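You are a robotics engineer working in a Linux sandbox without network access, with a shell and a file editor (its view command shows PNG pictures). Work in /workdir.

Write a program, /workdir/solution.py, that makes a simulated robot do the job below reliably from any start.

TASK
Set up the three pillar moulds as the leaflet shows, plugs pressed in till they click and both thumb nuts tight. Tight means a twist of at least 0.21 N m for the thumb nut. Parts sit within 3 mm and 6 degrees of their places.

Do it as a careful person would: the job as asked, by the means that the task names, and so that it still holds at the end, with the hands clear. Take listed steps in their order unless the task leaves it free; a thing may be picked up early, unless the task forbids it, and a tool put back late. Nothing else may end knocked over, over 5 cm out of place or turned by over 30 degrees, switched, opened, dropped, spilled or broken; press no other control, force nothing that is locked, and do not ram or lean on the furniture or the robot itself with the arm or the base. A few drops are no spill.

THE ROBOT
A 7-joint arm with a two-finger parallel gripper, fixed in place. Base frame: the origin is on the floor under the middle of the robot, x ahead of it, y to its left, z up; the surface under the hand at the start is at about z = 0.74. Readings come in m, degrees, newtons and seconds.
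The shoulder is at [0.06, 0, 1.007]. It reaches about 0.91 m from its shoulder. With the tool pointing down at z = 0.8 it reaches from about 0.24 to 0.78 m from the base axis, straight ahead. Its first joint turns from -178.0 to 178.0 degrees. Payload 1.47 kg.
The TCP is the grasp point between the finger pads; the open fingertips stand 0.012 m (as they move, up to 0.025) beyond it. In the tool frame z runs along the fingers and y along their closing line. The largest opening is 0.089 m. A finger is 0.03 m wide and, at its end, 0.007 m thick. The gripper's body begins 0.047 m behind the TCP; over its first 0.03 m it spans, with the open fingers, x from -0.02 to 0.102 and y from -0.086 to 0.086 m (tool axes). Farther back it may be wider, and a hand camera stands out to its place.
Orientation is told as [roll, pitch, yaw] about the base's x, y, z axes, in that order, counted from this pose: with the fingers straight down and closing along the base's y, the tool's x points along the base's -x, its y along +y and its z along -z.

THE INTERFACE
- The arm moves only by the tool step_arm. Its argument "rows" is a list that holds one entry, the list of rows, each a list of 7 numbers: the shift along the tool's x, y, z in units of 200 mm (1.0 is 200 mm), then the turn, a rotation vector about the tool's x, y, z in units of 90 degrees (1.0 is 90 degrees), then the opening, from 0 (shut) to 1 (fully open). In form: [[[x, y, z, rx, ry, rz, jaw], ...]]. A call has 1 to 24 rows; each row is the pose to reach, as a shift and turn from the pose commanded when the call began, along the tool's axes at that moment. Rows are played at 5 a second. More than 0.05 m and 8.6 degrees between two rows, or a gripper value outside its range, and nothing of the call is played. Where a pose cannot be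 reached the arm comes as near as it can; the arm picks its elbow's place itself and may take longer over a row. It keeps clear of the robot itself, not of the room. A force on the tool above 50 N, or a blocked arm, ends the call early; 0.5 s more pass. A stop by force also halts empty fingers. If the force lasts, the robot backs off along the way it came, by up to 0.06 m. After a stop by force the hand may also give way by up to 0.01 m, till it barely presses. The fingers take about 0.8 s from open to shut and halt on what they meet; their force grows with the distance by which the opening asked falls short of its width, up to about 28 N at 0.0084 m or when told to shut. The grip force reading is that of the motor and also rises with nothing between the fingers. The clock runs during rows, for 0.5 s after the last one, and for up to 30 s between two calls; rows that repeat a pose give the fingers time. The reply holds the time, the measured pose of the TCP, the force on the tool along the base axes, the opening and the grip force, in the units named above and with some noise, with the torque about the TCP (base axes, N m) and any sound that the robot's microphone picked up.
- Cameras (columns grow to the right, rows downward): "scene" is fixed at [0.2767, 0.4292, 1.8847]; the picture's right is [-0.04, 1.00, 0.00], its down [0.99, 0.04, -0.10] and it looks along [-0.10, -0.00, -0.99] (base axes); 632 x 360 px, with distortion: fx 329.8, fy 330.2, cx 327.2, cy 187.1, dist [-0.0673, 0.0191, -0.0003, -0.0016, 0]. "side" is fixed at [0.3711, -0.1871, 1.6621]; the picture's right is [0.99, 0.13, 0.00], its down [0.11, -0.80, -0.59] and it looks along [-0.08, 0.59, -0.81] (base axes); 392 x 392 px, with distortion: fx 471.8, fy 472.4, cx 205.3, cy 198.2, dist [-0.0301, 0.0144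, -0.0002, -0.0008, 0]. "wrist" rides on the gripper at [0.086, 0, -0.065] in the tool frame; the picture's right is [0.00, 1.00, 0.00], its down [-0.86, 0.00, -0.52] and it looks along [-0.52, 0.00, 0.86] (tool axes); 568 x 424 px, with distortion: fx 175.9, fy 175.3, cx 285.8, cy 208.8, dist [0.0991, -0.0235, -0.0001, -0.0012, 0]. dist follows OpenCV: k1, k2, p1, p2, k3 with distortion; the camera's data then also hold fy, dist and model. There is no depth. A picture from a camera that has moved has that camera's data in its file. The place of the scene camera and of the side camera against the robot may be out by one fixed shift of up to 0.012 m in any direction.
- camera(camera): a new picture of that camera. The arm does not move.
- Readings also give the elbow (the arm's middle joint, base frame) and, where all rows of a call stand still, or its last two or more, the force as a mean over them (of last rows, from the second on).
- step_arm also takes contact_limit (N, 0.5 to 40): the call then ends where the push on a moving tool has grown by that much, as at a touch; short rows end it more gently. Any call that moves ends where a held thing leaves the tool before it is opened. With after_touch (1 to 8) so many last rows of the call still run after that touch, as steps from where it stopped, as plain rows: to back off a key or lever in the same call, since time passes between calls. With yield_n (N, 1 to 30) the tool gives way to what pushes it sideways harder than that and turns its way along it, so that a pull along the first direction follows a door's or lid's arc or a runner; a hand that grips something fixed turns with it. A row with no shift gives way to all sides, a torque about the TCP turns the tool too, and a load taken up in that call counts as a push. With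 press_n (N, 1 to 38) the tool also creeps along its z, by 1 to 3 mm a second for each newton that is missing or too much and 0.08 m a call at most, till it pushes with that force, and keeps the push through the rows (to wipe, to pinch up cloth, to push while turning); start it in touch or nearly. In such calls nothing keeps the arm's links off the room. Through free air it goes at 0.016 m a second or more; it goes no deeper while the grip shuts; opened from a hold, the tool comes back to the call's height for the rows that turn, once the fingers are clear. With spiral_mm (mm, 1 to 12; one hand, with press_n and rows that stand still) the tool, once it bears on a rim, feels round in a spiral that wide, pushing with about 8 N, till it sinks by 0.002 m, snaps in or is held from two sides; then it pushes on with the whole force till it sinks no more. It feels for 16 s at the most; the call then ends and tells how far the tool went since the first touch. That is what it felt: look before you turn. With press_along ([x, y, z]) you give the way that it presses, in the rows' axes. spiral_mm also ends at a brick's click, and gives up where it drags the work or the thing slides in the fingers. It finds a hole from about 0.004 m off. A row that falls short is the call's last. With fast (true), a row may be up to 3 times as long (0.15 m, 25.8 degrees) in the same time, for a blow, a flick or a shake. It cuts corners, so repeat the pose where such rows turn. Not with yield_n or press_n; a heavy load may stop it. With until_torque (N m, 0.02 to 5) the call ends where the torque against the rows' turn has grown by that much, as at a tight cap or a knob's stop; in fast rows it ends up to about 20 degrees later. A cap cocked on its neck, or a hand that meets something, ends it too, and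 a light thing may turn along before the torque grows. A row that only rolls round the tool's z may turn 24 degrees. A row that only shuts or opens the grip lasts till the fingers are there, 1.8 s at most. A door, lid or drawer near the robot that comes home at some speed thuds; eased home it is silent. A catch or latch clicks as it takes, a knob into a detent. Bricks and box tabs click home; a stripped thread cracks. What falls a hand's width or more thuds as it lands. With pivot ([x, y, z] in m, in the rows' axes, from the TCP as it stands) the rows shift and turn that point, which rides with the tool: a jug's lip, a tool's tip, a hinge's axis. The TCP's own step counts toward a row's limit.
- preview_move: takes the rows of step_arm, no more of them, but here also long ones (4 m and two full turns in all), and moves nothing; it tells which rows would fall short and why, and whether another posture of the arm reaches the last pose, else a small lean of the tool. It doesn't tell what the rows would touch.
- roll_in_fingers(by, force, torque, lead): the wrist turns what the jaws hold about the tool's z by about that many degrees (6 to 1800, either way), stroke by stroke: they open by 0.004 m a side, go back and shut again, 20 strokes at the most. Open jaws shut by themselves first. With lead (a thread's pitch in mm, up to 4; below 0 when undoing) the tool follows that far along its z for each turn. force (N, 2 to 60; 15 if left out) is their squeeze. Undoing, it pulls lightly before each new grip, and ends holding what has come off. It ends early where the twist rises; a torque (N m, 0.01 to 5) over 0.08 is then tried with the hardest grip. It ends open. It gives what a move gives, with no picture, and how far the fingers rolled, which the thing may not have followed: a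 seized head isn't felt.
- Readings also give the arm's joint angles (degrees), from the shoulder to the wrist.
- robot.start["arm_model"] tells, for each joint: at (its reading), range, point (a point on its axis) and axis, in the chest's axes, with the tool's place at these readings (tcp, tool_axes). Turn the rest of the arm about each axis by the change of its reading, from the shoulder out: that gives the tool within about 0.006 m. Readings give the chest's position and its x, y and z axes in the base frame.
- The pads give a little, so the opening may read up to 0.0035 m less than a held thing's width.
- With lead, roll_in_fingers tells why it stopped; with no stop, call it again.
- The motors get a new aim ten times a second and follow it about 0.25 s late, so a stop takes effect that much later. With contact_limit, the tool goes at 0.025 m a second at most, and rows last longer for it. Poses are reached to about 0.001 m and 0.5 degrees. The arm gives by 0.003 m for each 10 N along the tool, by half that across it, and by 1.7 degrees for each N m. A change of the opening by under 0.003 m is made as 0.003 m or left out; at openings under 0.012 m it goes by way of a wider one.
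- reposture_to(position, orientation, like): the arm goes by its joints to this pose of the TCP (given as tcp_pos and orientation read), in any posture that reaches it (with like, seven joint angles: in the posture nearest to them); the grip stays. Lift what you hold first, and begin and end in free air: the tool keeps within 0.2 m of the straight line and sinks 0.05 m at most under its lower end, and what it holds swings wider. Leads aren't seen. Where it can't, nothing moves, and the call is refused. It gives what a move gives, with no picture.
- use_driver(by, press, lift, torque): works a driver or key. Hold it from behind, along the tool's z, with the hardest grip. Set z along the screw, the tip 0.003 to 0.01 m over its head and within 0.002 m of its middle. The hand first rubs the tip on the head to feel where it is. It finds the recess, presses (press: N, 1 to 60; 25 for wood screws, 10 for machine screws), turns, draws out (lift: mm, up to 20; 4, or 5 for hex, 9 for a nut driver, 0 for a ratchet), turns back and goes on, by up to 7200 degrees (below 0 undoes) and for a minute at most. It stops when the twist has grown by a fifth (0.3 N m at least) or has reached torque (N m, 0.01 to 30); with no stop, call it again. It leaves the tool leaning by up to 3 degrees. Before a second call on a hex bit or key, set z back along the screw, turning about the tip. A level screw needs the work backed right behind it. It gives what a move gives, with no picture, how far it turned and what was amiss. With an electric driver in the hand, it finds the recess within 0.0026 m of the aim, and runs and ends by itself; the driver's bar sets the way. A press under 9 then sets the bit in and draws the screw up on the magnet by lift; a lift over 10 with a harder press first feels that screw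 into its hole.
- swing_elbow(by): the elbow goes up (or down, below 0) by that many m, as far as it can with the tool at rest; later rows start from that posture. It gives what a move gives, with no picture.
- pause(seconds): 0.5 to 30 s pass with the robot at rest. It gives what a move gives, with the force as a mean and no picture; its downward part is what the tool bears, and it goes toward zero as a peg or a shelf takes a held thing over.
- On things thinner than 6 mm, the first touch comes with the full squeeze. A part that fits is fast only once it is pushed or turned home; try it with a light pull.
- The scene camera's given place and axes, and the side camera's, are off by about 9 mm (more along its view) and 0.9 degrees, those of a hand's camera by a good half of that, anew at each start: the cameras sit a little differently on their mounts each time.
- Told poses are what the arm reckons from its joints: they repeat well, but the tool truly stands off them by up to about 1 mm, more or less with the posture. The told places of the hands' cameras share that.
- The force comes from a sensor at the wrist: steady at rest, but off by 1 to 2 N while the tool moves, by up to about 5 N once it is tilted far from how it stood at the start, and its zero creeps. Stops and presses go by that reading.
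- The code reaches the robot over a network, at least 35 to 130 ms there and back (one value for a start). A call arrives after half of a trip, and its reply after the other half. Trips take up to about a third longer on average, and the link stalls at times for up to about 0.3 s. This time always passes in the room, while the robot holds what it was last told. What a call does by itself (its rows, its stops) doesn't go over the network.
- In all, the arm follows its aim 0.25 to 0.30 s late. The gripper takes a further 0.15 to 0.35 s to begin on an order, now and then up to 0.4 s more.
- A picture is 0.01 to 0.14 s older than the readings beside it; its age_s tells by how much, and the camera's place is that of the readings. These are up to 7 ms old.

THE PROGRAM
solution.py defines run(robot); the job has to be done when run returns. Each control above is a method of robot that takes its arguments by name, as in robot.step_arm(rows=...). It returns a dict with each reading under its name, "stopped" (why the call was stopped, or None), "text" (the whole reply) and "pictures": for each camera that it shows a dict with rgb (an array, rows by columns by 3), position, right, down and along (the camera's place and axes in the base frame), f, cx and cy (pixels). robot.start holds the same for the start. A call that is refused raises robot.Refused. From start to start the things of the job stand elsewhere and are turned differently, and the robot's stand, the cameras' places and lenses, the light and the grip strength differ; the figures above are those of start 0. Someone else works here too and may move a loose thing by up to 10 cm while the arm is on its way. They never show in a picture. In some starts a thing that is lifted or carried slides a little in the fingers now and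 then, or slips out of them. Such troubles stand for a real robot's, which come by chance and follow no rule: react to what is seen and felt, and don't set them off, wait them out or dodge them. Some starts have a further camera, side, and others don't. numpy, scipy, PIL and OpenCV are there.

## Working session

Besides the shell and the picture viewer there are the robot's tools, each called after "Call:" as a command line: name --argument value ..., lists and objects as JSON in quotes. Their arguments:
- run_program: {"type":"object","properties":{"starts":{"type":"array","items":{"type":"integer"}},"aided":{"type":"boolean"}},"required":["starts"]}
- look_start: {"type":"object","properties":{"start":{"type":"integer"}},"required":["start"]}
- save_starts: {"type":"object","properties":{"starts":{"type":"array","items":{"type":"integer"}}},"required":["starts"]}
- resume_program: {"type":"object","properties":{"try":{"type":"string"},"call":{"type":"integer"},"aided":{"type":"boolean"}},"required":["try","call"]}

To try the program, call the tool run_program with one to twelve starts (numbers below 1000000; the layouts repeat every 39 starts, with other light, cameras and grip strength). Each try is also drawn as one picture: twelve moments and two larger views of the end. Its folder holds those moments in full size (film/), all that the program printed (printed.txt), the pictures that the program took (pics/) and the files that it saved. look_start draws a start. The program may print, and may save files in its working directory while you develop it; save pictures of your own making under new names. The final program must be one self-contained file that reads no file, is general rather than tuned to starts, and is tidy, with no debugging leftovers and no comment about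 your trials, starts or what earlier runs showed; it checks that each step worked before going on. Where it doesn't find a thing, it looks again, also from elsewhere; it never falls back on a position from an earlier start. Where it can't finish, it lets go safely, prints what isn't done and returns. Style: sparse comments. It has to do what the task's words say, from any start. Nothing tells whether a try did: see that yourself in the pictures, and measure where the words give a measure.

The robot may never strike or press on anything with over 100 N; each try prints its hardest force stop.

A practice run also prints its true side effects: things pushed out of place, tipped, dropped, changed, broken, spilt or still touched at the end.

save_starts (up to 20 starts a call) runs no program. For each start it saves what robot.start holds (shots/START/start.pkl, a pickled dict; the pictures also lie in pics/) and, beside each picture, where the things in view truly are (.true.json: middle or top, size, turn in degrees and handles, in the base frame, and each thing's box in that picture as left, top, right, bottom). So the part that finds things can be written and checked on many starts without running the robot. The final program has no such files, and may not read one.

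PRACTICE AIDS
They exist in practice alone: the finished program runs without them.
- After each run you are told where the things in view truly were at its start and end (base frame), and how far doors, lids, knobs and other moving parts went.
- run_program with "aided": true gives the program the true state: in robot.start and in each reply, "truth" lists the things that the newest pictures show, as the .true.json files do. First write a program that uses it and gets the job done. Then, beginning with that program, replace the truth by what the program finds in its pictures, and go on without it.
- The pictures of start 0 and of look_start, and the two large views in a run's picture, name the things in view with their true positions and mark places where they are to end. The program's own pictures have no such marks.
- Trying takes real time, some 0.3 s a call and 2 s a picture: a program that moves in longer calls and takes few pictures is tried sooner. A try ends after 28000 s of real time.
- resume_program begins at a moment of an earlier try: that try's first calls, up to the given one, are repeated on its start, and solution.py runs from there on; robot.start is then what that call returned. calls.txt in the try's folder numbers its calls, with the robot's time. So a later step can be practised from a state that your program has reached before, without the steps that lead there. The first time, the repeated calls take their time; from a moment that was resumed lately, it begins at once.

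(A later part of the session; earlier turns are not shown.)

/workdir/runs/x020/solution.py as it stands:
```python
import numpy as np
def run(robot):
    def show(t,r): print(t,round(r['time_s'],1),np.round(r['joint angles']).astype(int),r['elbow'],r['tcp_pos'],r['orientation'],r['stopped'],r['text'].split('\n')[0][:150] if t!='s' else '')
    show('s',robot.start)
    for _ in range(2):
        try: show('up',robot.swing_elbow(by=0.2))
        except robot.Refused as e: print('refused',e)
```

View /workdir/runs/050_start296/film.png

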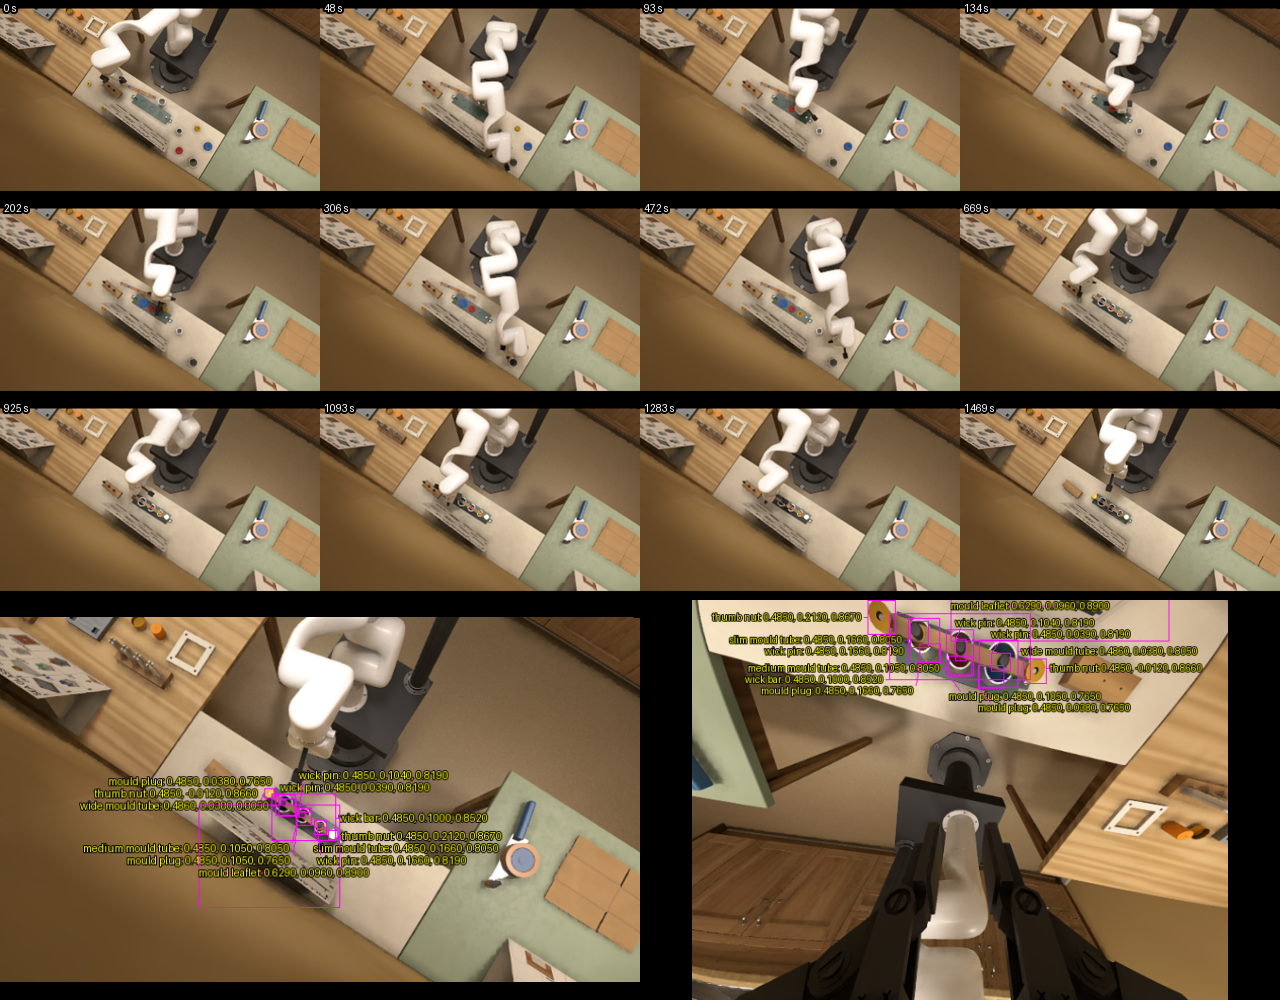

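```bash
cd /workdir && ls runs/050_start296 runs/050_start296/film && for d in runs/050_start*; do echo "$d: slips $(grep -c 'left the tool' $d/printed.txt) thuds $(grep -ci thud $d/calls.txt) clicks $(grep -ci click $d/calls.txt)"; done; sed -n 1,12p runs/050_start296/calls.txt | cut -c1-220
```

```text
runs/050_start296:
calls.txt
film
film.png
pics
printed.txt
solution.py

runs/050_start296/film:
00_0s.png
01_48s.png
02_93s.png
03_134s.png
04_202s.png
05_306s.png
06_472s.png
07_669s.png
08_925s.png
09_1093s.png
10_1283s.png
11_1469s.png
runs/050_start295: slips 1 thuds 0 clicks 0
runs/050_start296: slips 3 thuds 0 clicks 0
runs/050_start297: slips 0 thuds 0 clicks 0
runs/050_start298: slips 0 thuds 0 clicks 0
runs/050_start299: slips 0 thuds 0 clicks 0
runs/050_start300: slips 3 thuds 0 clicks 0
runs/050_start301: slips 0 thuds 0 clicks 0
runs/050_start302: slips 2 thuds 0 clicks 0
runs/050_start303: slips 0 thuds 0 clicks 0
runs/050_start304: slips 0 thuds 0 clicks 0
runs/050_start305: slips 1 thuds 0 clicks 0
runs/050_start306: slips 0 thuds 0 clicks 0
1 1.4 s reposture_to
2 2.5 s reposture_to
3 3.5 s step_arm
4 6.7 s step_arm
5 6.7 s camera
6 7.9 s step_arm
7 8.0 s camera
8 11.2 s step_arm
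9 11.3 s camera
10 14.5 s step_arm
11 14.5 s camera
12 15.7 s step_arm
```

```bash
cd /workdir && sed -n 620,1250p solution.py
```

```text
        return max(self.stack)[0]

    @property
    def height(self):
        return self.stack[-1][2]

    @property
    def width(self):
        """How wide it is in the fingers."""
        return 2 * (self.radius if self.tipped else self.stack[-1][0])

    @property
    def axes(self):
        return tool_axes([0, 0, 0, self.yaw, self.lean]) * [1, -1, -1]

    @property
    def waist(self):
        """The middle of its widest piece."""
        return self.at + np.mean(max(self.stack)[1:]) * self.axes[:, 2]

    @property
    def points(self):
        if self.kind in BOXES:
            ends = np.outer([BOXES[self.kind], self.radius], [-1, 1]).ravel()
            return self.at + block_points((*ends, 0), (*ends, self.height), 8) @ self.axes.T
        rings = [radius * heading(np.arange(0, 360, 30.0)) + z * UP
                 for radius, low, high in self.stack for z in np.linspace(low, high, int((high - low) / 25) + 2)]
        return self.at + np.vstack(rings) @ self.axes.T

    @property
    def prism(self):
        """The room it takes: x, y, yaw, half length, half width, rounding, top."""
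        if not self.lean:
            extent = (BOXES[self.kind], self.radius, 0) if self.kind in BOXES else (0, 0, self.radius)
            return (*self.at[:2], self.yaw, *extent, self.at[2] + self.height)
        points = self.points @ spin(self.yaw)
        low, high = points.min(0), points.max(0)
        return (*(spin(self.yaw) @ (low + high) / 2)[:2], self.yaw, *(high - low)[:2] / 2, 0, high[2])

    @property
    def top(self):
        return self.prism[6]

    def placed(self, waist, yaw, lean):
        part = replace(self, at=np.zeros(3), yaw=yaw, lean=lean)
        return replace(part, at=waist - part.waist)

    def resting(self, place, yaw, lean, floor=0.0):
        """The part on a level floor, with its waist over that place."""
        part = self.placed(place, yaw, lean)
        return replace(part, at=part.at + (floor - part.points[:, 2].min()) * UP)

    def outline(self, view):
        axes, tipped = self.axes, self.tipped
        eye, top = (view.position - self.at) @ axes, self.height * UP

        def bores(radius, count):
            return [only(circle(z * UP, radius, count=count), facing > 20)
                    for z, facing in ((0, -eye[2]), (self.height, eye[2] - self.height))]

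        if self.roll:
            lines = [box_outline(eye, (BOXES["bar"], self.radius), self.height, TAN)]
        elif self.kind == "bar":
            lines = ([circle(top + [x, 0, 0], 8.7, tint, 16) for x, tint in zip(SOCKET_X, TINTS)]
                     + [circle(top + [x, 0, 0], 4.6, DARK, 16) for x in POST_X])
        elif self.kind == "tube":
            outside = silhouette(eye, self.stack, [SHINY if tipped else DARK])
            lines = bores(self.radius - TUBE_WALL, 48) + [only(outside, tipped | (outside[:, 2] == self.height))]
        elif self.kind == "pin":
            lines = [silhouette(eye, self.stack, [SHINY * (tipped or self.at[2] > BAR_TOP), DARK])]
        elif self.kind == "nut":
            lines = [silhouette(eye, self.stack, [TINTS[0]] * 2)] + bores(3.9, 24)
        else:
            hole = circle(PLUG_HOLE * UP, 2.0, count=20)
            lines = [silhouette(eye, self.stack, [TINTS[self.size]] * 3), only(hole, unit(eye)[2] > 0.6)]
        outline = np.vstack(lines)
        outline[:, :9] = (outline[:, :9].reshape(-1, 3) @ axes.T).reshape(-1, 9)
        outline[:, :3] += self.at
        return outline


def beside(points, prism):
    """How far points are from an upright prism, seen from above."""
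    x, y, yaw, length, width, rounding, _ = prism
    flat = abs((points[..., :2] - [x, y]) @ spin(yaw)[:2, :2]) - [length, width]
    return norm(np.maximum(flat, 0)) + np.minimum(flat.max(-1), 0) - rounding


@dataclass
class Leaflet:
    at: np.ndarray              # the middle of its front foot edge
    yaw: float

    @property
    def prism(self):
        return (*(self.at + 48 * heading(self.yaw + 90))[:2], self.yaw, LEAFLET_HALF + 22, 48, 0, LEAFLET_HEIGHT)

    def face(self, xs, zs):
        x, z = np.meshgrid(xs, zs)
        return self.at + np.stack([x, z * LEAFLET_LEAN, z], -1) @ spin(self.yaw).T

    def local(self, points):
        """Along its foot, in front of its leaning face, and up."""
        x, y, z = np.moveaxis((points - self.at) @ spin(self.yaw), -1, 0)
        return x, (z * LEAFLET_LEAN - y) / np.hypot(1, LEAFLET_LEAN), z

    def distance(self, points):
        x, ahead, z = self.local(points)
        gaps = np.stack([ahead, abs(x) - LEAFLET_HALF, z - LEAFLET_HEIGHT], -1)
        return norm(np.maximum(gaps, 0)) + np.minimum(gaps.max(-1), 0)

    def covers(self, eye, points):
        (eye_x, near, _), (x, far, _) = self.local(eye), self.local(points)
        across = eye_x + (x - eye_x) * near / np.maximum(near - far, 1e-6)
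        return (far < 4) & (np.minimum(abs(across), abs(x)) < LEAFLET_HALF + 2)


def find_leaflet(views):
    """Its face is the plane on which the views agree; its sides show against the tan wall."""
    def agreement(guess):
        face = Leaflet(np.array([0, guess[0], 0]), guess[1]).face(np.arange(-120, 121, 3), np.arange(15, 200, 3))
        prints = []
        for view in near:
            rgb, seen = view.colours(face)
            grey = np.log(rgb.mean(-1) + 0.1)
            detail = np.clip(grey - cv2.GaussianBlur(grey, (0, 0), 4), -0.15, 0.15)
            prints.append(detail * cv2.erode(np.float32(seen), np.ones((5, 5))))
        return (sum(prints) ** 2 - sum(one ** 2 for one in prints)).sum()

    near = [view for view in views if abs(view.position[0]) < 200]
    y, yaw = max(itertools.product(range(50, 170, 5), range(-15, 16, 3)), key=agreement)
    y, yaw = max(itertools.product(range(y - 4, y + 5), range(yaw - 2, yaw + 3)), key=agreement)
    leaflet = Leaflet(np.array([0.0, y, 0.0]), yaw)
    xs = np.arange(-450, 451)
    face = leaflet.face(xs, np.arange(130, 230, 3))
    step = np.r_[np.ones(25), -np.ones(25)]
    score = np.zeros(len(xs))
    for view in views:
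        rgb, seen = view.colours(face)
        tan = ramp(chroma(rgb)[1], 0.02, 0.08)
        score += (smooth(tan, step[None]) * (smooth(seen, abs(step)[None]) > 49.5)).sum(0)
    width = int(2 * LEAFLET_HALF)
    middle = xs[np.argmax(score[:-width] - score[width:])] + LEAFLET_HALF
    return Leaflet(leaflet.at + middle * heading(yaw), yaw)


def find_table(views, leaflet):
    """The white table's left, right, front and back edges; the wall rises from the last."""
    def outline(values, view):
        left, right, front, back = values
        edges = np.vstack([segment([left, -90, 0], [left, 180, 0], [1, 0, 0], count=16),
                           segment([right, -90, 0], [right, 180, 0], [-1, 0, 0], TAN, 16),
                           segment([-460, front, 0], [460, front, 0], [0, 1, 0], count=40),
                           segment([-460, back, 0], [460, back, 0], [0, -1, 0], TAN, 60)])
        return only(edges, ~leaflet.covers(view.position, edges[:, :3]))

    left, right, front, back = fit_outline(views, [-485, 485, -115, 205], outline, (20, 10, 4, 2))[0]
    return np.array([min(left, -right), max(right, -left), front, back])


def chroma(rgb):
    """Red against green, and green against blue."""
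    total = rgb.sum(-1) + 0.05
    return (rgb[..., 0] - rgb[..., 1]) / total, (rgb[..., 1] - rgb[..., 2]) / total


def ramp(value, low, high):
    return np.clip((value - low) / (high - low), 0, 1)


def looks(colour, rgb):
    """How much each pixel has this colour, from 0 to 1."""
    redness, yellowness = chroma(rgb)
    if colour == "yellow":
        return ramp(yellowness, 0.11, 0.16) * ramp(yellowness - redness, 0.0, 0.05)
    if colour == "brass":
        return np.maximum(looks("yellow", rgb), ramp(rgb.mean(-1), 1.03, 1.13))
    if colour == "wood":
        return ramp(redness + yellowness, 0.07, 0.12)
    if colour == "red":
        return ramp(redness - yellowness, 0.08, 0.16)
    if colour == "blue":
        return ramp(-yellowness, 0.06, 0.11)
    return ramp(rgb.mean(-1), 0.6, 0.45) * ramp(abs(redness), 0.07, 0.045) * ramp(abs(yellowness + 0.01), 0.09, 0.06)


def ring_kernel(inner, outer, step):
    half = int(outer / step) + 1
    offsets = plane_grid(*[step * np.arange(-half, half + 1)] * 2, 0)
    weight = ramp(norm(offsets), inner - step / 2, inner + step / 2) * ramp(norm(offsets), outer + step / 2, outer - step / 2)
    return np.float32(weight / weight.sum()), np.float32(unit(offsets))


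def smooth(image, kernel):
    return cv2.filter2D(np.float32(image), -1, kernel, borderType=cv2.BORDER_CONSTANT)


def blob(colour, radius, gap):
    """Scores a patch of one colour with other colours round it."""
    def score(rgb, seen, step):
        mask = looks(colour, rgb) * seen
        disc, ring = ring_kernel(-9, radius - 1, step)[0], ring_kernel(radius + gap, radius + gap + 5, step)[0]
        support = smooth(seen, disc)
        return smooth(mask, disc) / (support + 0.01) - smooth(mask, ring) / (smooth(seen, ring) + 0.01), support
    return score


def rim(radius):
    """Scores a grey ring that is darker inside."""
    def score(rgb, seen, step):
        grey = np.log(rgb.mean(-1) + 0.1)
        slope = np.stack([cv2.Sobel(grey, -1, *order) / 8 / step for order in ((1, 0), (0, 1))], -1)
        slope *= (seen / np.hypot(norm(slope), 0.03))[..., None]
        ring, outward = ring_kernel(radius - TUBE_WALL - 1, radius - TUBE_WALL + 0.5, step)
        rise = sum(smooth(slope[..., k], ring * outward[..., k]) for k in (0, 1))
        redness, yellowness = chroma(rgb)
        tinted = np.maximum(ramp(abs(redness), 0.03, 0.06), ramp(abs(yellowness), 0.05, 0.1)) * seen
        support = smooth(seen, ring)
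        return (rise - smooth(tinted, ring_kernel(radius - TUBE_WALL + 0.5, radius - 0.5, step)[0])) / (support + 0.01), support
    return score


def streak(part):
    """Scores the long edges and highlights of a lying tube, with its ends."""
    def score(rgb, seen, step):
        grey = np.log(rgb.mean(-1) + 0.1)
        slope = np.stack([cv2.Sobel(grey, -1, *order) / 8 / step for order in ((1, 0), (0, 1))], -1)
        slope *= (cv2.erode(np.float32(seen), np.ones((3, 3))) / np.hypot(norm(slope), 0.015))[..., None]
        along, over = abs(np.moveaxis(slope @ spin(part.yaw)[:2, :2], -1, 0))
        x, y = abs(np.moveaxis(plane_grid(*[step * np.arange(-28, 29)] * 2, 0) @ spin(part.yaw)[:, :2], -1, 0))
        body, ends, beyond = (np.float32(zone / zone.sum()) for zone in (
            (x < 35) & (y < part.radius + 3), (abs(x - 40) < 4) & (y < part.radius - 3), (abs(x - 50) < 4) & (y < part.radius)))
        stripes = over - along
        return smooth(stripes, body) + (smooth(along, ends) - smooth(np.maximum(stripes, 0), beyond)) / 2, smooth(seen, body)
    return score


def plank(yaw):
    """Scores a strip of wood as long as the bar, with none beside it."""
    def score(rgb, seen, step):
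        wood = looks("wood", rgb) * seen
        x, y, _ = np.moveaxis(plane_grid(*[step * np.arange(-66, 67)] * 2, 0) @ spin(yaw), -1, 0)
        strip, *sides = (np.float32(zone / zone.sum()) for zone in (
            (abs(x) < BOXES["bar"]) & (abs(y - offset) < 8) for offset in (0, -24, 24)))
        return smooth(wood, strip) - np.maximum(*(smooth(wood, side) for side in sides)), smooth(seen, strip)
    return score


def score_map(views, leaflet, grid, score):
    """A score over a level grid, averaged over the views; steep ones count most."""
    total = weights = np.zeros(grid.shape[:2])
    for view in views:
        rgb, seen = view.colours(grid)
        value, support = score(rgb, seen & ~leaflet.covers(view.position, grid), grid[0, 1, 0] - grid[0, 0, 0])
        weight = ramp(support, 0.5, 0.9) * unit(view.position - grid)[..., 2] ** 4
        total, weights = total + weight * value, weights + weight
    return total / (weights + 0.02)


def around(place, reach):
    return np.add.outer(place[:2], [-reach, reach]).ravel()


def spot(part, views, leaflet, area, others=()):
    """The likeliest place of a part within (x0, x1, y0, y1), apart from the others: score, part."""
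    def grid_at(z, step=2.0, margin=32):
        return plane_grid(np.arange(area[0] - margin, area[1] + margin, step),
                          np.arange(area[2] - margin, area[3] + margin, step), part.at[2] + z)

    if part.kind == "bar":
        grid = grid_at(BAR_HEIGHT, margin=90)
        yellow, score, blue = (score_map(views, leaflet, grid, blob(colour, 8, 3)) for colour in COLOURS)
    else:
        grid, scorer = {
            "plug": lambda: (grid_at(PLUG_FLANGE), blob(COLOURS[part.size], part.radius, 4)),
            "tube": lambda: (grid_at(TUBE_HEIGHT, 1.0), rim(part.radius)),
            "nut": lambda: (grid_at(NUT_HEIGHT - 5), blob("brass", NUT_RADIUS, 2)),
            "pin": lambda: (grid_at(PIN_LENGTH - PIN_HEAD / 2), blob("black", PIN_RADIUS, 6)),
        }[part.kind]()
        score = score_map(views, leaflet, grid, scorer)
    x, y = grid[..., 0], grid[..., 1]
    score[(x < area[0]) | (x > area[1]) | (y < area[2]) | (y > area[3])] = -1
    for other in others:
        score[beside(grid, other.prism) < part.radius - 4] = -1
    if part.kind != "bar":
        best = np.unravel_index(score.argmax(), score.shape)
        return score[best], replace(part, at=np.array([x[best], y[best], part.at[2]]))

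    cells = np.column_stack(np.unravel_index(np.argsort(-score, axis=None)[:60], score.shape))
    yaws = np.arange(-180, 180, 1.0)
    total = score[tuple(cells.T)][:, None]
    for marks, offset in ((yellow, SOCKET_X[0]), (blue, SOCKET_X[2])):
        there = np.float32(cells[:, None, ::-1] + heading(yaws)[:, :2] * (offset - SOCKET_X[1]) / 2)
        total = total + cv2.remap(np.float32(marks), there[..., 0], there[..., 1], cv2.INTER_LINEAR)
    cell, turn = np.unravel_index(total.argmax(), total.shape)
    at = grid[tuple(cells[cell])] - SOCKET_X[1] * heading(yaws[turn]) - BAR_HEIGHT * UP
    return total.max() / 3, replace(part, at=at, yaw=yaws[turn])


def spot_tipped(part, views, leaflet, area, others):
    """The likeliest place of a part that may lie any way up, apart from these prisms."""
    margin = BOXES.get(part.kind, 60)
    grid = plane_grid(np.arange(area[0] - margin, area[1] + margin, 2.0),
                      np.arange(area[2] - margin, area[3] + margin, 2.0), part.radius)
    if part.kind == "bar":
        scorers = [plank(yaw) for yaw in range(0, 180, 5)]
    elif part.kind == "tube":
        scorers = [streak(replace(part, yaw=yaw)) for yaw in range(0, 180, 15)]
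    else:
        colour = {"plug": COLOURS[part.size], "nut": "brass", "pin": "black"}[part.kind]
        scorers = [blob(colour, min(0.8 * part.radius + 1, 14), part.radius - 2)]
    score = np.max([score_map(views, leaflet, grid, scorer) for scorer in scorers], 0)
    x, y = grid[..., 0], grid[..., 1]
    score[(x < area[0]) | (x > area[1]) | (y < area[2]) | (y > area[3])] = -1
    for prism in others:
< truncated lines 316-336 >
...t."""
    if part.kind == "bar":
        share, bar = best_fit(measure(replace(part, roll=roll).resting(place, yaw, 0), views, reaches=(14, 14, 8, 5, 3, 2))
                              for roll in (90, 180) for yaw in range(0, 180, 10))
        ways = [replace(bar, yaw=wrap(bar.yaw + turn), roll=bar.roll - flip) for turn in (0, 180) for flip in (0, 180)]
        return share, max(ways, key=lambda way: marked(way, views))
    fits = []
    for lean in RESTS[part.kind]:
        yaws = range(0, 360, 15 if part.kind in ("pin", "tube") else 30) if lean % 180 else [0]
        share, seen = best_fit(measure(part.resting(place, yaw, lean, floor), views, reaches=(14, 8, 5, 3, 2)) for yaw in yaws)
        free_share, free = measure(seen, views, np.eye(3), tipping=lean % 180 > 0)
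        fits += [(share + 0.1 * (lean == 0), seen), (free_share - 0.12 + 0.1 * (lean == 0), free)]
    return best_fit(fits)


def measure(part, views, directions=np.eye(3)[:2], reaches=(5, 3, 2), tipping=False):
    """Turns the part and shifts it along these directions till its outline fits the nearest views: share, part."""
    views = [view for view in views if view.colours(part.points)[1].mean() > 0.2]
    views = sorted(views, key=lambda view: norm(view.position - part.at))[:3]
    if not views:
        return 0.0, part

    def moved(values):
        return part.placed(part.waist + values[2:] @ directions,
                           part.yaw + (not part.round) * values[0], part.lean + tipping * values[1])

    values, share = fit_outline(views, np.zeros(len(directions) + 2),
                                lambda values, view: moved(values).outline(view), reaches, 0.05)
    return share, moved(values)


# ---------------------------------------------------------------- planning

STEPS = ("plug", "tube", "bar", "nut", "pin")
SEAT_Z = {"plug": 12.0, "tube": 25.0, "bar": BAR_TOP - BAR_HEIGHT, "nut": POST_TOP, "pin": 21.0}
GRIP_Z = {"plug": 15.0, "tube": 52.0, "bar": 3.0, "nut": 4.0, "pin": 90.0}
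STEEPEST_FIT = {"plug": 0, "tube": 20, "bar": 20, "nut": 0, "pin": 65}
WOBBLES = {"plug": (0, 12, -12, 24, -24), "nut": (0, 10, -10, 18, -18)}     # leans from which a part drops onto its foot
TILTS = range(-40, 61, 5)
YAWS = np.arange(-180.0, 180.0, 5.0)
PLAY = 12.0
WALL_GAP = 6.0
PASSING = 12.0
HEADROOM, LOADED_Z, EMPTY_Z = 24.0, 16.0, 150.0


@dataclass
class Grasp:
    turn: float                 # the hand's yaw and tilt against the part's
    tilt: float
    offset: np.ndarray          # the part's waist in the tool frame
    width: float

    @property
    def endwise(self):
        return self.turn % 180 != 0

    def pose(self, part, yaw=None):
        """The hand's pose with the part between the shut fingers, and turned to yaw if one is given."""
        tilt = wrap(self.tilt + part.lean * np.cos(np.radians(self.turn)))
        if part.kind == "tube":
            tilt = wrap(2 * tilt) / 2
        pose = np.stack(np.broadcast_arrays(0.0, 0.0, 0.0, (part.yaw if yaw is None else yaw) + self.turn, tilt), -1)
        pose[..., :3] = part.waist - tool_axes(pose) @ self.offset
        return pose

    def covers(self, part):
        """Whether the pads reach well over the piece that they close on."""
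        pose = self.pose(part)
        heights = np.linspace(*(max(part.stack) if part.tipped else part.stack[-1])[1:], 9)
        x, _, z = ((part.at + np.outer(heights, part.axes[:, 2]) - pose[:3]) @ tool_axes(pose)).T
        return ((abs(x) < 13.5) & (z < tip_reach(self.width) - 2)).any()

    def holding(self, part, pose):
        """The part as it is held with the hand at pose."""
        lean = part.lean if self.endwise else (pose[4] - self.tilt) * np.cos(np.radians(self.turn))
        return part.placed(pose[:3] + tool_axes(pose) @ self.offset, pose[3] - self.turn, lean)


def grasp_of(part, turn=0, tilt=0, along=0):
    """With the hand at this tilt, and so far along the part from the usual place."""
    axes, tip = tool_axes([0, 0, 0, part.yaw + turn, tilt]), tip_reach(part.width)
    slant = wrap(tilt - part.lean * np.cos(np.radians(turn)))
    if turn % 180:
        width, depth = (PIN_HEAD, 5) if part.kind == "pin" else (part.height, 14)
        return Grasp(turn, tilt, np.array([-tilt / 8, 0, tip_reach(width) + part.radius - depth]), width)
    if part.kind == "pin" and along:
        width, crossing = 2 * part.stack[0][0], part.waist - along * part.axes[:, 2]
        crossing[2] = max(crossing[2] - 4, 0.8)
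        return Grasp(turn, slant, [0, 0, tip_reach(width)] + (part.waist - crossing) @ axes, width)
    if part.tipped:
        depth, rise = min(part.waist[2] - 2, 9), abs(axes[2, 0])
        inside = min(depth / (2 * rise + 1e-6), 15.5)
        offset = np.array([np.sign(tilt) * (inside - 15.5), 0, tip - (depth - inside * rise) / -axes[2, 2]])
        return Grasp(turn, slant, offset - along * heading(part.yaw) @ axes, part.width)
    off_middle = -np.clip(0.3 * tilt, -10, 10)
    corner = (15.5 - abs(off_middle)) * abs(axes[2, 0])
    crossing = part.at + along * heading(part.yaw) + (GRIP_Z[part.kind] + corner) * UP
    return Grasp(turn, slant, [off_middle, 0, tip] + (part.waist - crossing) @ axes, part.width)


@dataclass
class Move:
    cost: float
    part: Part
    yaw: float                  # the side from which a round part is taken
    grasp: Grasp
    goal: Part


def cheapest(moves):
    return min(filter(None, moves), key=lambda move: move.cost, default=None)


def prism_distance(points, prism):
    side, above = beside(points, prism), points[..., 2] - prism[6]
    return np.hypot(np.maximum(side, 0), np.maximum(above, 0)) + np.minimum(np.maximum(side, above), 0)


@functools.lru_cache(None)
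def hand_points(opening):
    return np.vstack(hand_pieces(opening))


def tip_height(poses, opening):
    tilt = np.radians(poses[..., 4])
    return poses[..., 2] - tip_reach(opening) * np.cos(tilt) - 15.5 * abs(np.sin(tilt))


def sloped(poses):
    """The poses raised so that they climb and sink in ramps."""
    poses = np.array(poses)
    apart = abs(np.subtract.outer(*[np.arange(len(poses))] * 2))
    poses[:, 2] = (poses[:, 2] - 32 * np.maximum(apart - 1, 0)).max(1)
    return poses


def hovering(pose, part):
    """The pose raised till the fingertips are just over the part."""
    return raised(pose, part.top + 25 - tip_height(pose, part.width))


@dataclass
class Bench:
    """What stands where, and how the hand can get at it."""
    arm: Arm
    leaflet: Leaflet
    edges: np.ndarray
    parts: list = field(default_factory=list)
    failed: list = field(default_factory=list)      # hand poses at which a part could not be taken

    def loose(self, kind=None):
        return [part for part in self.parts if not part.seated and kind in (None, part.kind)]

    def without(self, *parts):
        return replace(self, parts=[part for part in self.parts if part not in parts])

    def plus(self, *parts):
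        return replace(self, parts=self.parts + list(parts))

    def solids(self):
        fixed = [(0, 0, 0, *BASE_HALF, 0, BASE_TOP), (0, 0, 0, 146, 11, 0, 8)]
        fixed += [(x, 0, 0, 0, 0, bore + 4, SOCKET_TOP) for x, bore in zip(SOCKET_X, SOCKET_BORE)]
        fixed += [(x, 0, 0, 0, 0, POST_RADIUS, POST_TOP) for x in POST_X]
        fixed += [(edge + side * 270, 0, 0, 130, 300, 0, 130) for edge, side in zip(self.edges[:2], (-1, 1))]
        return fixed + [part.prism for part in self.parts]

    def floor(self, place):
        return BASE_TOP * (beside(place, self.solids()[0]) < 0)

    def gap(self, points, enough=25.0):
        """The least distance from these points to anything but the table top."""
        least = min(enough, self.edges[3] + WALL_GAP - points[:, 1].max(), self.leaflet.distance(points).min())
        low, high = points.min(0), points.max(0)
        for shape in self.solids():
            reach = np.hypot(*shape[3:5]) + shape[5] + least
            if low[2] < shape[6] + least and (low[:2] - reach < shape[:2]).all() and (high[:2] + reach > shape[:2]).all():
                near = points[points[:, 2] < shape[6] + max(least, 1)]
                least = min(least, prism_distance(near, shape).min(initial=least))
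        return least

    def clearance(self, pose, opening, load=None):
        """The room round the hand, the forearm and a load given in the tool frame."""
        hand = hand_points(round(opening))
        points = pose[:3] + (hand if load is None else np.vstack([hand, load])) @ tool_axes(pose).T
        least = min(self.gap(points), points[:len(hand)][hand[:, 2] < -20, 2].min() - 3)
        if abs(pose[4]) > 22 and least > 0:
            arm = self.arm.posture(pose)
            links = np.vstack([np.linspace(arm.head, arm.wrist, 4), np.linspace(arm.wrist, arm.elbow, 12)])
            least = min(least, self.gap(links, 85) - 60)
        return least

    def hides(self, part, eye):
        """Whether other things cover much of a part's upper side, as seen from eye."""
        points = part.points
        rays = np.linspace(points[points[:, 2] >= part.waist[2]], eye, 120)
        gaps = [prism_distance(rays, prism) for prism in self.without(part).solids()]
        return (np.min(gaps, (0, 1)) < 0).mean() > 0.3

    def above(self, poses, part):
        """The poses raised till the part is clear of all that stands on the table."""
        top = max([POST_TOP] + [other.top for other in self.parts])
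        return poses + [0, 0, max(top + 20 - part.points[:, 2].min(), 20), 0, 0]

    def ranked(self, part, width, poses, costs):
        """The poses that leave room to hold the part and are within reach, cheapest first: cost, index."""
        costs = costs + self.arm.posture([poses, self.above(poses, part)]).strain.max(0)
        if part.kind == "pin" and not part.tipped:      # it may lean in the fingers, best along the bar
            costs = costs + 12 * abs(heading(poses[:, 3])[:, 1])
        for pose in self.failed:
            costs = costs + 25 * ((norm(poses[:, :3] - pose[:3]) < 20) & (abs(wrap(poses[:, 3] - pose[3])) < 40))
        queue = sorted((cost, False, k) for k, cost in enumerate(costs) if np.isfinite(cost))
        while queue:
            cost, checked, k = heapq.heappop(queue)
            if checked:
                yield cost, k
                continue
            room = self.clearance(poses[k], width + PLAY)
            if room > 2.5:
                heapq.heappush(queue, (cost + 0.2 * max(0, 14 - room) ** 2, True, k))

    def grasps(self, part, steepest=180, reach=100, awkward=False):
        """The ways to take a part, cheapest first and one for each slant in the fingers.

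        reach limits a bar's along. Awkward ways only serve to get the part into the open.
        """
        others = self.without(part)
        yaws, turns = (YAWS, [0]) if part.round else (np.array([part.yaw]), [0, 180])
        families = [itertools.product(turns, TILTS, range(-reach, reach + 1, 20) if part.kind == "bar" else [0])]
        if awkward and part.kind == "pin" and part.tipped:
            families.append(itertools.product(turns, [0], range(30, 100, 20)))
        if awkward and abs(part.lean - 90) < 13:
            families.append(itertools.product((90, -90), TILTS, [0]))
        if awkward and part.kind in WOBBLES:
            families += [itertools.product(turns, TILTS, (-along, along)) for along in (6, 11)]
        slants = set()
        for rank, family in enumerate(families):
            options = [(grasp_of(part, turn, tilt, along), 30 * rank + 0.5 * abs(tilt) + 0.15 * abs(along))
                       for turn, tilt, along in family]
            options = [(grasp, cost) for grasp, cost in options if abs(grasp.tilt) <= steepest
                       and (part.kind not in WOBBLES or grasp.endwise or grasp.covers(part))]
            if not options:
                continue
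            poses = np.vstack([grasp.pose(part, yaws) for grasp, _ in options])
            costs = np.repeat([cost for _, cost in options], len(yaws))
            for cost, k in others.ranked(part, options[0][0].width, poses, costs):
                grasp = options[k // len(yaws)][0]
                if (grasp.turn, grasp.tilt) not in slants:
                    slants.add((grasp.turn, grasp.tilt))
                    yield Move(cost, part, yaws[k % len(yaws)], grasp, None)

    def can_take(self, part):
        return next(self.grasps(part), None) is not None

    def seat(self, part):
        """The part as it is to stand just after it has been put in."""
        x = {"bar": 0.0}.get(part.kind, SOCKET_X[part.size])
        if part.kind in ("nut", "pin"):
            taken = [other.at[0] for other in self.parts if other.seated and other.kind == part.kind]
            x = next(x for x in (POST_X if part.kind == "nut" else SOCKET_X) if all(abs(x - used) > 20 for used in taken))
        return replace(part, at=np.array([x, 0.0, SEAT_Z[part.kind]]), yaw=0.0, lean=0.0, seated=True)

    def before(self, kind):
        """The bench once all the steps before this one are done."""
        bench = self
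        for part in self.loose():
            if STEPS.index(part.kind) < STEPS.index(kind):
                bench = bench.without(part).plus(bench.seat(part))
        return bench

    def stroke(self, nut):
        """The hand's first and last yaw in the widest free clockwise turn of a nut on its post."""
        bench = replace(self, parts=[])
        nut = replace(nut, at=np.array([*nut.at[:2], BAR_TOP]))
        yaws = bearing(nut.at - self.arm.shoulder) + np.arange(160, -161, -10)
        free = [bench.clearance(pose, nut.width + PLAY + 4) > 6 for pose in grasp_of(nut).pose(nut, yaws)]
        turns = [(yaws[a], yaws[b]) for a in range(len(yaws)) for b in range(a, min(a + 18, len(yaws))) if all(free[a:b + 1])]
        return max(turns, key=lambda turn: turn[0] - turn[1] - 0.01 * abs(sum(turn) - 2 * yaws[16]), default=(yaws[16],) * 2)

    def fitting(self, part):
        """The cheapest move from where a part stands straight to its seat."""
        if not part.upright and (part.kind != "pin" or abs(part.lean) != RESTS["pin"][0]):
            return None
        goal, best = self.seat(part), None
        under = STEPS[:min(STEPS.index(part.kind), 3)]
        others = self.without(part, *[other for other in self.parts if other.seated and other.kind in under])
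        yaws = np.zeros(1) if part.kind == "bar" else np.array(self.stroke(goal)[:1]) if part.kind == "nut" else YAWS
        for move in self.grasps(part, STEEPEST_FIT[part.kind], 40):
            if best and move.cost >= best.cost:
                break
            turning = 0.05 * np.maximum(0, abs(wrap(yaws - move.yaw)) - 60)
            for cost, k in itertools.islice(others.ranked(goal, part.width, move.grasp.pose(goal, yaws), turning), 1):
                cost += move.cost + 0.5 * abs(move.grasp.tilt) * (not part.tipped)
                best = cheapest([best, replace(move, cost=cost, goal=replace(goal, yaw=yaws[k]))])
        return best
```

```bash
cd /workdir && sed -n 1250,1580p solution.py
```

```text
    def parking(self, part, leans):
        """The cheapest move that leaves a part at one of these leans where the next one is easy."""
        others = self.without(part)
        then = others.before(part.kind)
        left, right, front, back = self.edges
        spots = plane_grid(np.arange(left + 60, right - 59, 25), np.arange(front + 55, back - 70, 20), 0).reshape(-1, 3)
        room = np.min([beside(spots, prism) for prism in others.solids()] + [self.leaflet.distance(spots)], 0) - part.radius
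        brink = any(leans) * np.maximum(0, 90 - np.minimum(spots[:, 1] - front, right - abs(spots[:, 0])))
        costs = 0.3 * np.maximum(0, 90 - room) + 0.03 * norm(spots - part.at) + 0.1 * abs(spots[:, 1]) + 0.5 * brink
        spots, costs = spots[room > 15], costs[room > 15]
        for move in self.grasps(part, awkward=True):
            shapes = [part.resting(np.zeros(3), 0, lean) for lean in leans if lean > 80 or not move.grasp.endwise]
            shapes = [shape for shape in shapes if TILTS[0] - 10 <= move.grasp.pose(shape)[4] <= TILTS[-1]]
            options = list(itertools.product(shapes, YAWS[::3]))
            if not options:
                continue
            poses = np.array([move.grasp.pose(shape, yaw) for shape, yaw in options])
            drops = np.maximum(0, -tip_height(poses, move.grasp.width))
            poses[:, 2] += drops
            wobbles = np.array([0 if shape.tipped else abs(shape.lean) / 2 for shape, _ in options])
            poses = (poses[:, None] + np.pad(spots, ((0, 0), (0, 2)))).reshape(-1, 5)
            tried = []
            for cost, k in others.ranked(part, move.grasp.width, poses, np.add.outer(drops + wobbles, costs).ravel()):
                (shape, yaw), spot = options[k // len(spots)], spots[k % len(spots)]
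                if any(norm(spot - old) < 60 and (shape.round or abs(wrap(yaw - old_yaw)) < 40) for old, old_yaw in tried):
                    continue
                goal = part.resting(spot, yaw, shape.lean)
                x, y, _ = goal.points.T
                spare = min(others.gap(goal.points * [1, 1, 0], 50), y.min() - front - 10, right - abs(x).max())
                if spare < (40 if part.roll else 15):
                    continue
                settled = goal if goal.tipped else replace(part, roll=0).resting(spot, yaw, 0)
                if then.plus(settled).easy(settled) and others.passable(replace(move, goal=goal)):
                    return replace(move, goal=goal)
                tried.append((spot, yaw))
                if len(tried) > 8:
                    break
        return None

    def passable(self, move):
        start = move.grasp.pose(move.part, move.yaw)
        load = (move.part.points - start[:3]) @ tool_axes(start)
        with contextlib.suppress(NoWay):
            return self.route(start, raised(move.grasp.pose(move.goal), HEADROOM), move.grasp.width, load)

    def easy(self, part):
        """Whether a part can be fitted, or else turned further up, from where it is."""
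        if part.tipped and part.kind != "pin":
            return (self.laying(part) if part.lean == 180 else self.standing(part)) is not None
        move = self.fitting(part)
        return move is not None and move.cost < (80 if part.tipped else 45)

    def standing(self, part):
        return self.parking(part, WOBBLES.get(part.kind, [0]) if part.tipped else [0])

    def laying(self, part):
        side = RESTS[part.kind][0]
        return self.parking(part, [side, -side] if part.round else [side])

    def clearing(self, part):
        """The cheapest move that makes a part easier to take."""
        if part.kind == "pin":
            return self.laying(part)
        if not part.tipped:
            return self.standing(part)
        return self.standing(part) or self.laying(part) or self.parking(part, [180] * (part.kind in WOBBLES))

    def next_move(self):
        kind = next(kind for kind in STEPS if self.loose(kind))
        movable = [part for part in self.loose() if part.kind != "pin" or part.tipped]
        for part in movable:
            if part.kind != kind and abs(part.at[0]) < 300 and not self.before(part.kind).can_take(part):
                move = self.clearing(part)
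                if move:
                    return move
        move = cheapest(map(self.fitting, self.loose(kind)))
        if not move or move.cost > (80 if move.part.tipped else 45):
            detours = filter(None, (self.clearing(part) for part in movable if part.kind == kind))
            move = cheapest([move] + [replace(detour, cost=detour.cost + 45) for detour in detours])
        if move:
            return move
        wanted = np.array([part.at for part in self.loose(kind)])
        for part in sorted(self.loose(), key=lambda part: (part not in movable, norm(wanted - part.at).min())):
            freed = self.without(part)
            if any(freed.fitting(other) or freed.clearing(other) for other in freed.loose(kind)):
                move = self.clearing(part)
                if move:
                    return move
        raise Trouble(f"the hand finds no room to take and fit a {kind}")

    def lifted(self, pose, opening, load):
        """The pose raised till the hand and its load pass over everything. Loads are carried low."""
        points = pose[:3] + hand_points(round(opening))[::3] @ tool_axes(pose).T
        if load is not None:            # a load may slide down a little, the hand doesn't
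            points = np.vstack([points + (HEADROOM - PASSING) * UP, pose[:3] + load @ tool_axes(pose).T])
        lift = max(0, (EMPTY_Z if load is None else LOADED_Z) - points[:, 2].min())
        for prism in self.solids():
            low = points[points[:, 2] < prism[6] + HEADROOM - lift]
            if len(low) and beside(pose, prism) < 300:
                lift = max(lift, prism[6] + HEADROOM - low[beside(low, prism) < PASSING, 2].min(initial=np.inf))
        return raised(pose, lift)

    def route(self, start, goal, opening, load=None):
        """Poses from start to a place at or over goal, clear of everything."""
        def room(pose):
            return min(self.clearance(pose, opening, load), self.arm.posture(pose).leeway + 8)

        def steps(a, b):
            return self.arm.line(nodes[a], nodes[b], 36 if load is None else 24)

        def hazard(pose, course):
            """A load is best carried low over open table, and neither near the front edge nor towards it."""
            if load is None:
                return 0
            points = pose[:3] + load @ tool_axes(pose).T
            brink = self.edges[2] + 45 - pose[1] - points[:, 2].max() * min(course[1], 0)
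            return (pose[2] - z) / 15 + 5 * ramp(self.gap(points * [1, 1, 0]), 20, 3) + np.clip(brink / 4, 0, 12)

        @functools.lru_cache(None)
        def leg(a, b):
            poses = []
            for pose in steps(a, b):
                poses.append(self.lifted(pose, opening, load))
                if room(poses[-1]) < needed:
                    return np.inf, []
            return sum(1 + hazard(pose, unit(nodes[b][:2] - nodes[a][:2])) for pose in sloped(poses)) + 1, poses

        z = min(start[2], goal[2])
        ends = [np.array([*end[:2], z, *end[3:]]) for end in (start, goal)]
        first, last = (self.lifted(np.array(end), opening, load) for end in (start, goal))
        needed = min(PASSING - 4, room(first) - 1, room(last) - 1)
        hubs = [np.array([x, y, z, end[3], tilt]) for end in ends for y in (-15.0, -46.0, -66.0)
                for x in (end[0], 0.6 * end[0] + 0.4 * self.arm.shoulder[0])
                for tilt in {round(end[4]), round(end[4]) if load is not None else 0}]
        if load is None:
            hubs.append(self.arm.home)
        elif start[1] > 0:
            hubs += [np.r_[start[0] + aside, y, ends[0][2:]] for aside in (-140, -70, 70, 140) for y in (start[1], -46)
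                     if abs(start[0] + aside) < self.edges[1] - 40]
        nodes = ends + [hub for hub in hubs if self.arm.posture(hub).leeway > 0]
        queue, reached = [(0, 0, [0])], set()
        while queue:
            _, checked, path = heapq.heappop(queue)
            if path[-1] in reached:
                continue
            cost = sum(leg(a, b)[0] for a, b in zip(path, path[1:]))
            if not checked:
                if np.isfinite(cost):
                    heapq.heappush(queue, (cost + (path[-1] != 1) * len(steps(path[-1], 1)), 1, path))
            elif path[-1] == 1:
                poses = np.array([first] + [pose for a, b in zip(path, path[1:]) for pose in leg(a, b)[1]])
                poses[-1, 2] = max(poses[-1, 2], last[2])
                poses = sloped(poses)
                return [*self.arm.line(start, poses[0], 30), *poses]
            else:
                reached.add(path[-1])
                for k in set(range(len(nodes))) - reached:
                    rest = len(steps(path[-1], k)) + (k != 1) * len(steps(k, 1))
                    heapq.heappush(queue, (cost + rest, 0, path + [k]))
        raise NoWay("there is no clear way for the hand")


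# ---------------------------------------------------------------- the job

KIT = ([("plug", size) for size in (0, 1, 2)] + [("tube", size) for size in (2, 1, 0)]
       + [("bar", 0)] + [("nut", 0)] * 2 + [("pin", 0)] * 3)
SURE = {"plug": 0.65, "tube": 0.55, "bar": 0.5, "nut": 0.55, "pin": 0.75}
THREAD_LEAD = 1.25
TIGHT = 0.3
ATTEMPTS, MOVES = 10, 50


class Job:
    def __init__(self, robot):
        self.arm = Arm(robot)
        self.mount = np.zeros(6)
        self.bench = None
        self.held = None            # the move under way, once its part is in the fingers
        self.lost_at = np.zeros(3)  # where the hand was when a part last left it
        self.tight = False

    # ------------------------------------------------------------ looking

    def look(self, margin=3):
        arm = self.arm
        view = View(arm.picture()).locate(arm.frame, self.mount)
        view.hide_hand(arm.tcp, arm.axes, arm.width, margin)
        view.balance()
        return view

    def find_base(self):
        """A rough frame from all the cameras; the arm steps aside while it hides the base."""
        arm = self.arm
        pictures = arm.robot.start["pictures"]
        for azimuth in (45, 0, -45, 70, 20):
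            score, frame = spot_base(map(View, pictures.values()))
            if score > 0.7:
                return frame
            arm.struggle([*(arm.shoulder + 300 * heading(azimuth))[:2], 420, azimuth, 0])
            pictures = {camera: arm.picture(camera) for camera in pictures}
        raise Trouble("the mould base is not in sight")

    def circle_base(self):
        """Pictures of the base from five sides. They correct the rough frame."""
        arm = self.arm
        x, y, z, yaw, tilt = arm.pose
        arm.move([x, min(y, -20), max(z, 330), yaw, tilt])
        side = 1 if arm.posture(arm.pose).twist > 0 else -1
        views = []
        for x, y, z, turn in ((40, -20, 270, 90), (60, -20, 185, 90), (0, -45, 185, 0),
                              (-60, -20, 185, -90), (-40, -20, 270, -90)):
            arm.move([side * x, y, z, 90 + side * turn, 0])
            views.append(self.look(12))
        score, frame = spot_base(views)
        if score > 1:
            arm.frame = frame
        arm.move(arm.pose + [0, -20, 0, 0, 0])
        return views

    def sweep(self, shift=0.0, height=340.0, margin=3):
        """Pictures of the whole table."""
        arm = self.arm
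        views = []
        for x in (np.arange(-450, 451, 150) + shift) * (1 if arm.tcp[0] < 0 else -1):
            tilt = np.interp(norm([x, 20] - arm.shoulder[:2]), [400, 785], [10, 33])
            eye = np.array([x, 75 - 2.5 * tilt - abs(shift) / 2, height])
            pose = np.array([0, 0, 0, bearing(eye - arm.shoulder), tilt])
            pose[:3] = eye - tool_axes(pose) @ CAMERA_IN_TOOL
            while arm.posture(pose).slack < 20:
                pose[:3] -= 5 * heading(pose[3])
            self.travel(pose)
            views.append(self.look(margin))
        return views

    def survey(self, shift):
        """Measures what is fixed. Returns the pictures of the table."""
        arm = self.arm
        arm.unwind(arm.pose)
        views = self.circle_base() + self.sweep(shift, margin=12)
        frame, mount, share = calibrate(views, arm.frame)
        if share < 0.6:
            raise Trouble("the mould base could not be measured")
        arm.frame, self.mount = frame, mount
        for view in views:
            view.locate(frame, mount).balance()
        leaflet = find_leaflet(views)
        self.bench = Bench(arm, leaflet, find_table(views, leaflet))
        return views[5:]

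    def look_round(self, top):
        """Close pictures, from three sides, of a thing that reaches up to this point."""
        marker = Part("nut", at=top - NUT_HEIGHT * UP)
        poses = np.array([raised(hovering(grasp_of(marker, 0, tilt).pose(marker, yaw), marker), lift)
                          for tilt in (-25, -10, 10, 30) for yaw in YAWS[::3] for lift in (0, 40, 100)])
        costs = 0.3 * (abs(poses[:, 4] + 15) + poses[:, 2])
        self.arm.opening = marker.width + PLAY
        views = []
        for _ in range(3):
            for _, k in itertools.islice(self.bench.ranked(marker, marker.width, poses, costs), 1):
                costs = costs + 0.6 * np.maximum(0, 90 - abs(wrap(poses[:, 3] - poses[k, 3])))
                with contextlib.suppress(NoWay):
                    self.travel(poses[k])
                    self.arm.touch(poses[k], 5, 4)
                    views.append(self.look())
        return views

    def examine(self, part, place):
        """Looks closely how a part rests near that place, and notes it. Tells whether it is there."""
        bench = self.bench
        height = part.height if part.kind == "tube" else min(2 * part.radius, part.height + 10)
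        views = self.look_round(np.array([*place[:2], bench.floor(place) + height]))
        place = spot_tipped(part, views, bench.leaflet, around(place, 45), [other.prism for other in bench.parts])
        share, seen = recognise(part, place, bench.floor(place), views)
        if norm((seen.waist - place)[:2]) > 5:
            share, seen = best_fit([(share, seen), recognise(part, seen.waist, bench.floor(seen.waist), views)])
        if share > 0.5:
            bench.parts.append(seen)
        return share > 0.5

    def search(self, part, views):
        """Examines the likeliest places for a part that may have fallen over."""
        bench = self.bench
        taken = [other.prism for other in bench.parts] if part.kind in WOBBLES else bench.solids() + [bench.leaflet.prism]
        for reach in (100, 250, 1000):
            area = np.clip(around(self.lost_at, reach), bench.edges[[0, 0, 2, 2]] + 10, bench.edges[[1, 1, 3, 3]] - 10)
            place = spot_tipped(part, views, bench.leaflet, area, taken)
            if self.examine(part, place):
                return
            taken.append((*place[:2], 0, 0, 0, 25, 0))

    def note(self, part, views, area):
        """Notes a part if it stands within that area. Glare may bleach a nut, so its outline decides."""
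        bench, nut = self.bench, part.kind == "nut"
        taken = [other for other in bench.parts if other.kind != "block"]
        for _ in range(4 if nut else 1):
            score, spotted = spot(part, views, bench.leaflet, area, taken)
            share, seen = measure(spotted, views)
            if score > 0 and (share if nut else score) > SURE[part.kind]:
                return bench.parts.append(seen)
            taken.append(spotted)

    def note_block(self):
        """The pin block is where the upright pins are."""
        bench = self.bench
        pins = np.array([pin.at for pin in bench.loose("pin") if not pin.tipped])
        blocks = [part for part in bench.parts if part.kind == "block"]
        if len(pins) == 3 or len(pins) and all(beside(pins, block.prism).max() > 0 for block in blocks):
            row = max((a - b for a in pins for b in pins), key=norm)
            block = Part("block", at=pins.mean(0) * [1, 1, 0], yaw=bearing(row), seated=True)
            bench.parts = bench.without(*blocks).plus(block).parts

    def missing(self):
        kit = collections.Counter(KIT)
        kit.subtract((part.kind, part.size) for part in (self.bench.parts if self.bench else []))
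        return [Part(kind, size, PIN_FOOT * (kind == "pin") * UP) for kind, size in kit.elements()]

    def take_stock(self, views):
        """Finds all the parts that are not in place yet, looking again from elsewhere for any that don't show."""
        bench = self.bench
        known, untouched = bench.loose(), not bench.parts
        bench.parts = bench.without(*known).parts
        for part in known:
            if part.upright:
                self.note(part, views, around(part.at, 8))
        for elsewhere in ((50, 300), (-50, 370), None):
            known = list(bench.parts)
            for part in self.missing():
                self.note(part, views, bench.edges)
            self.note_block()
            for part in bench.without(*known).loose():
```

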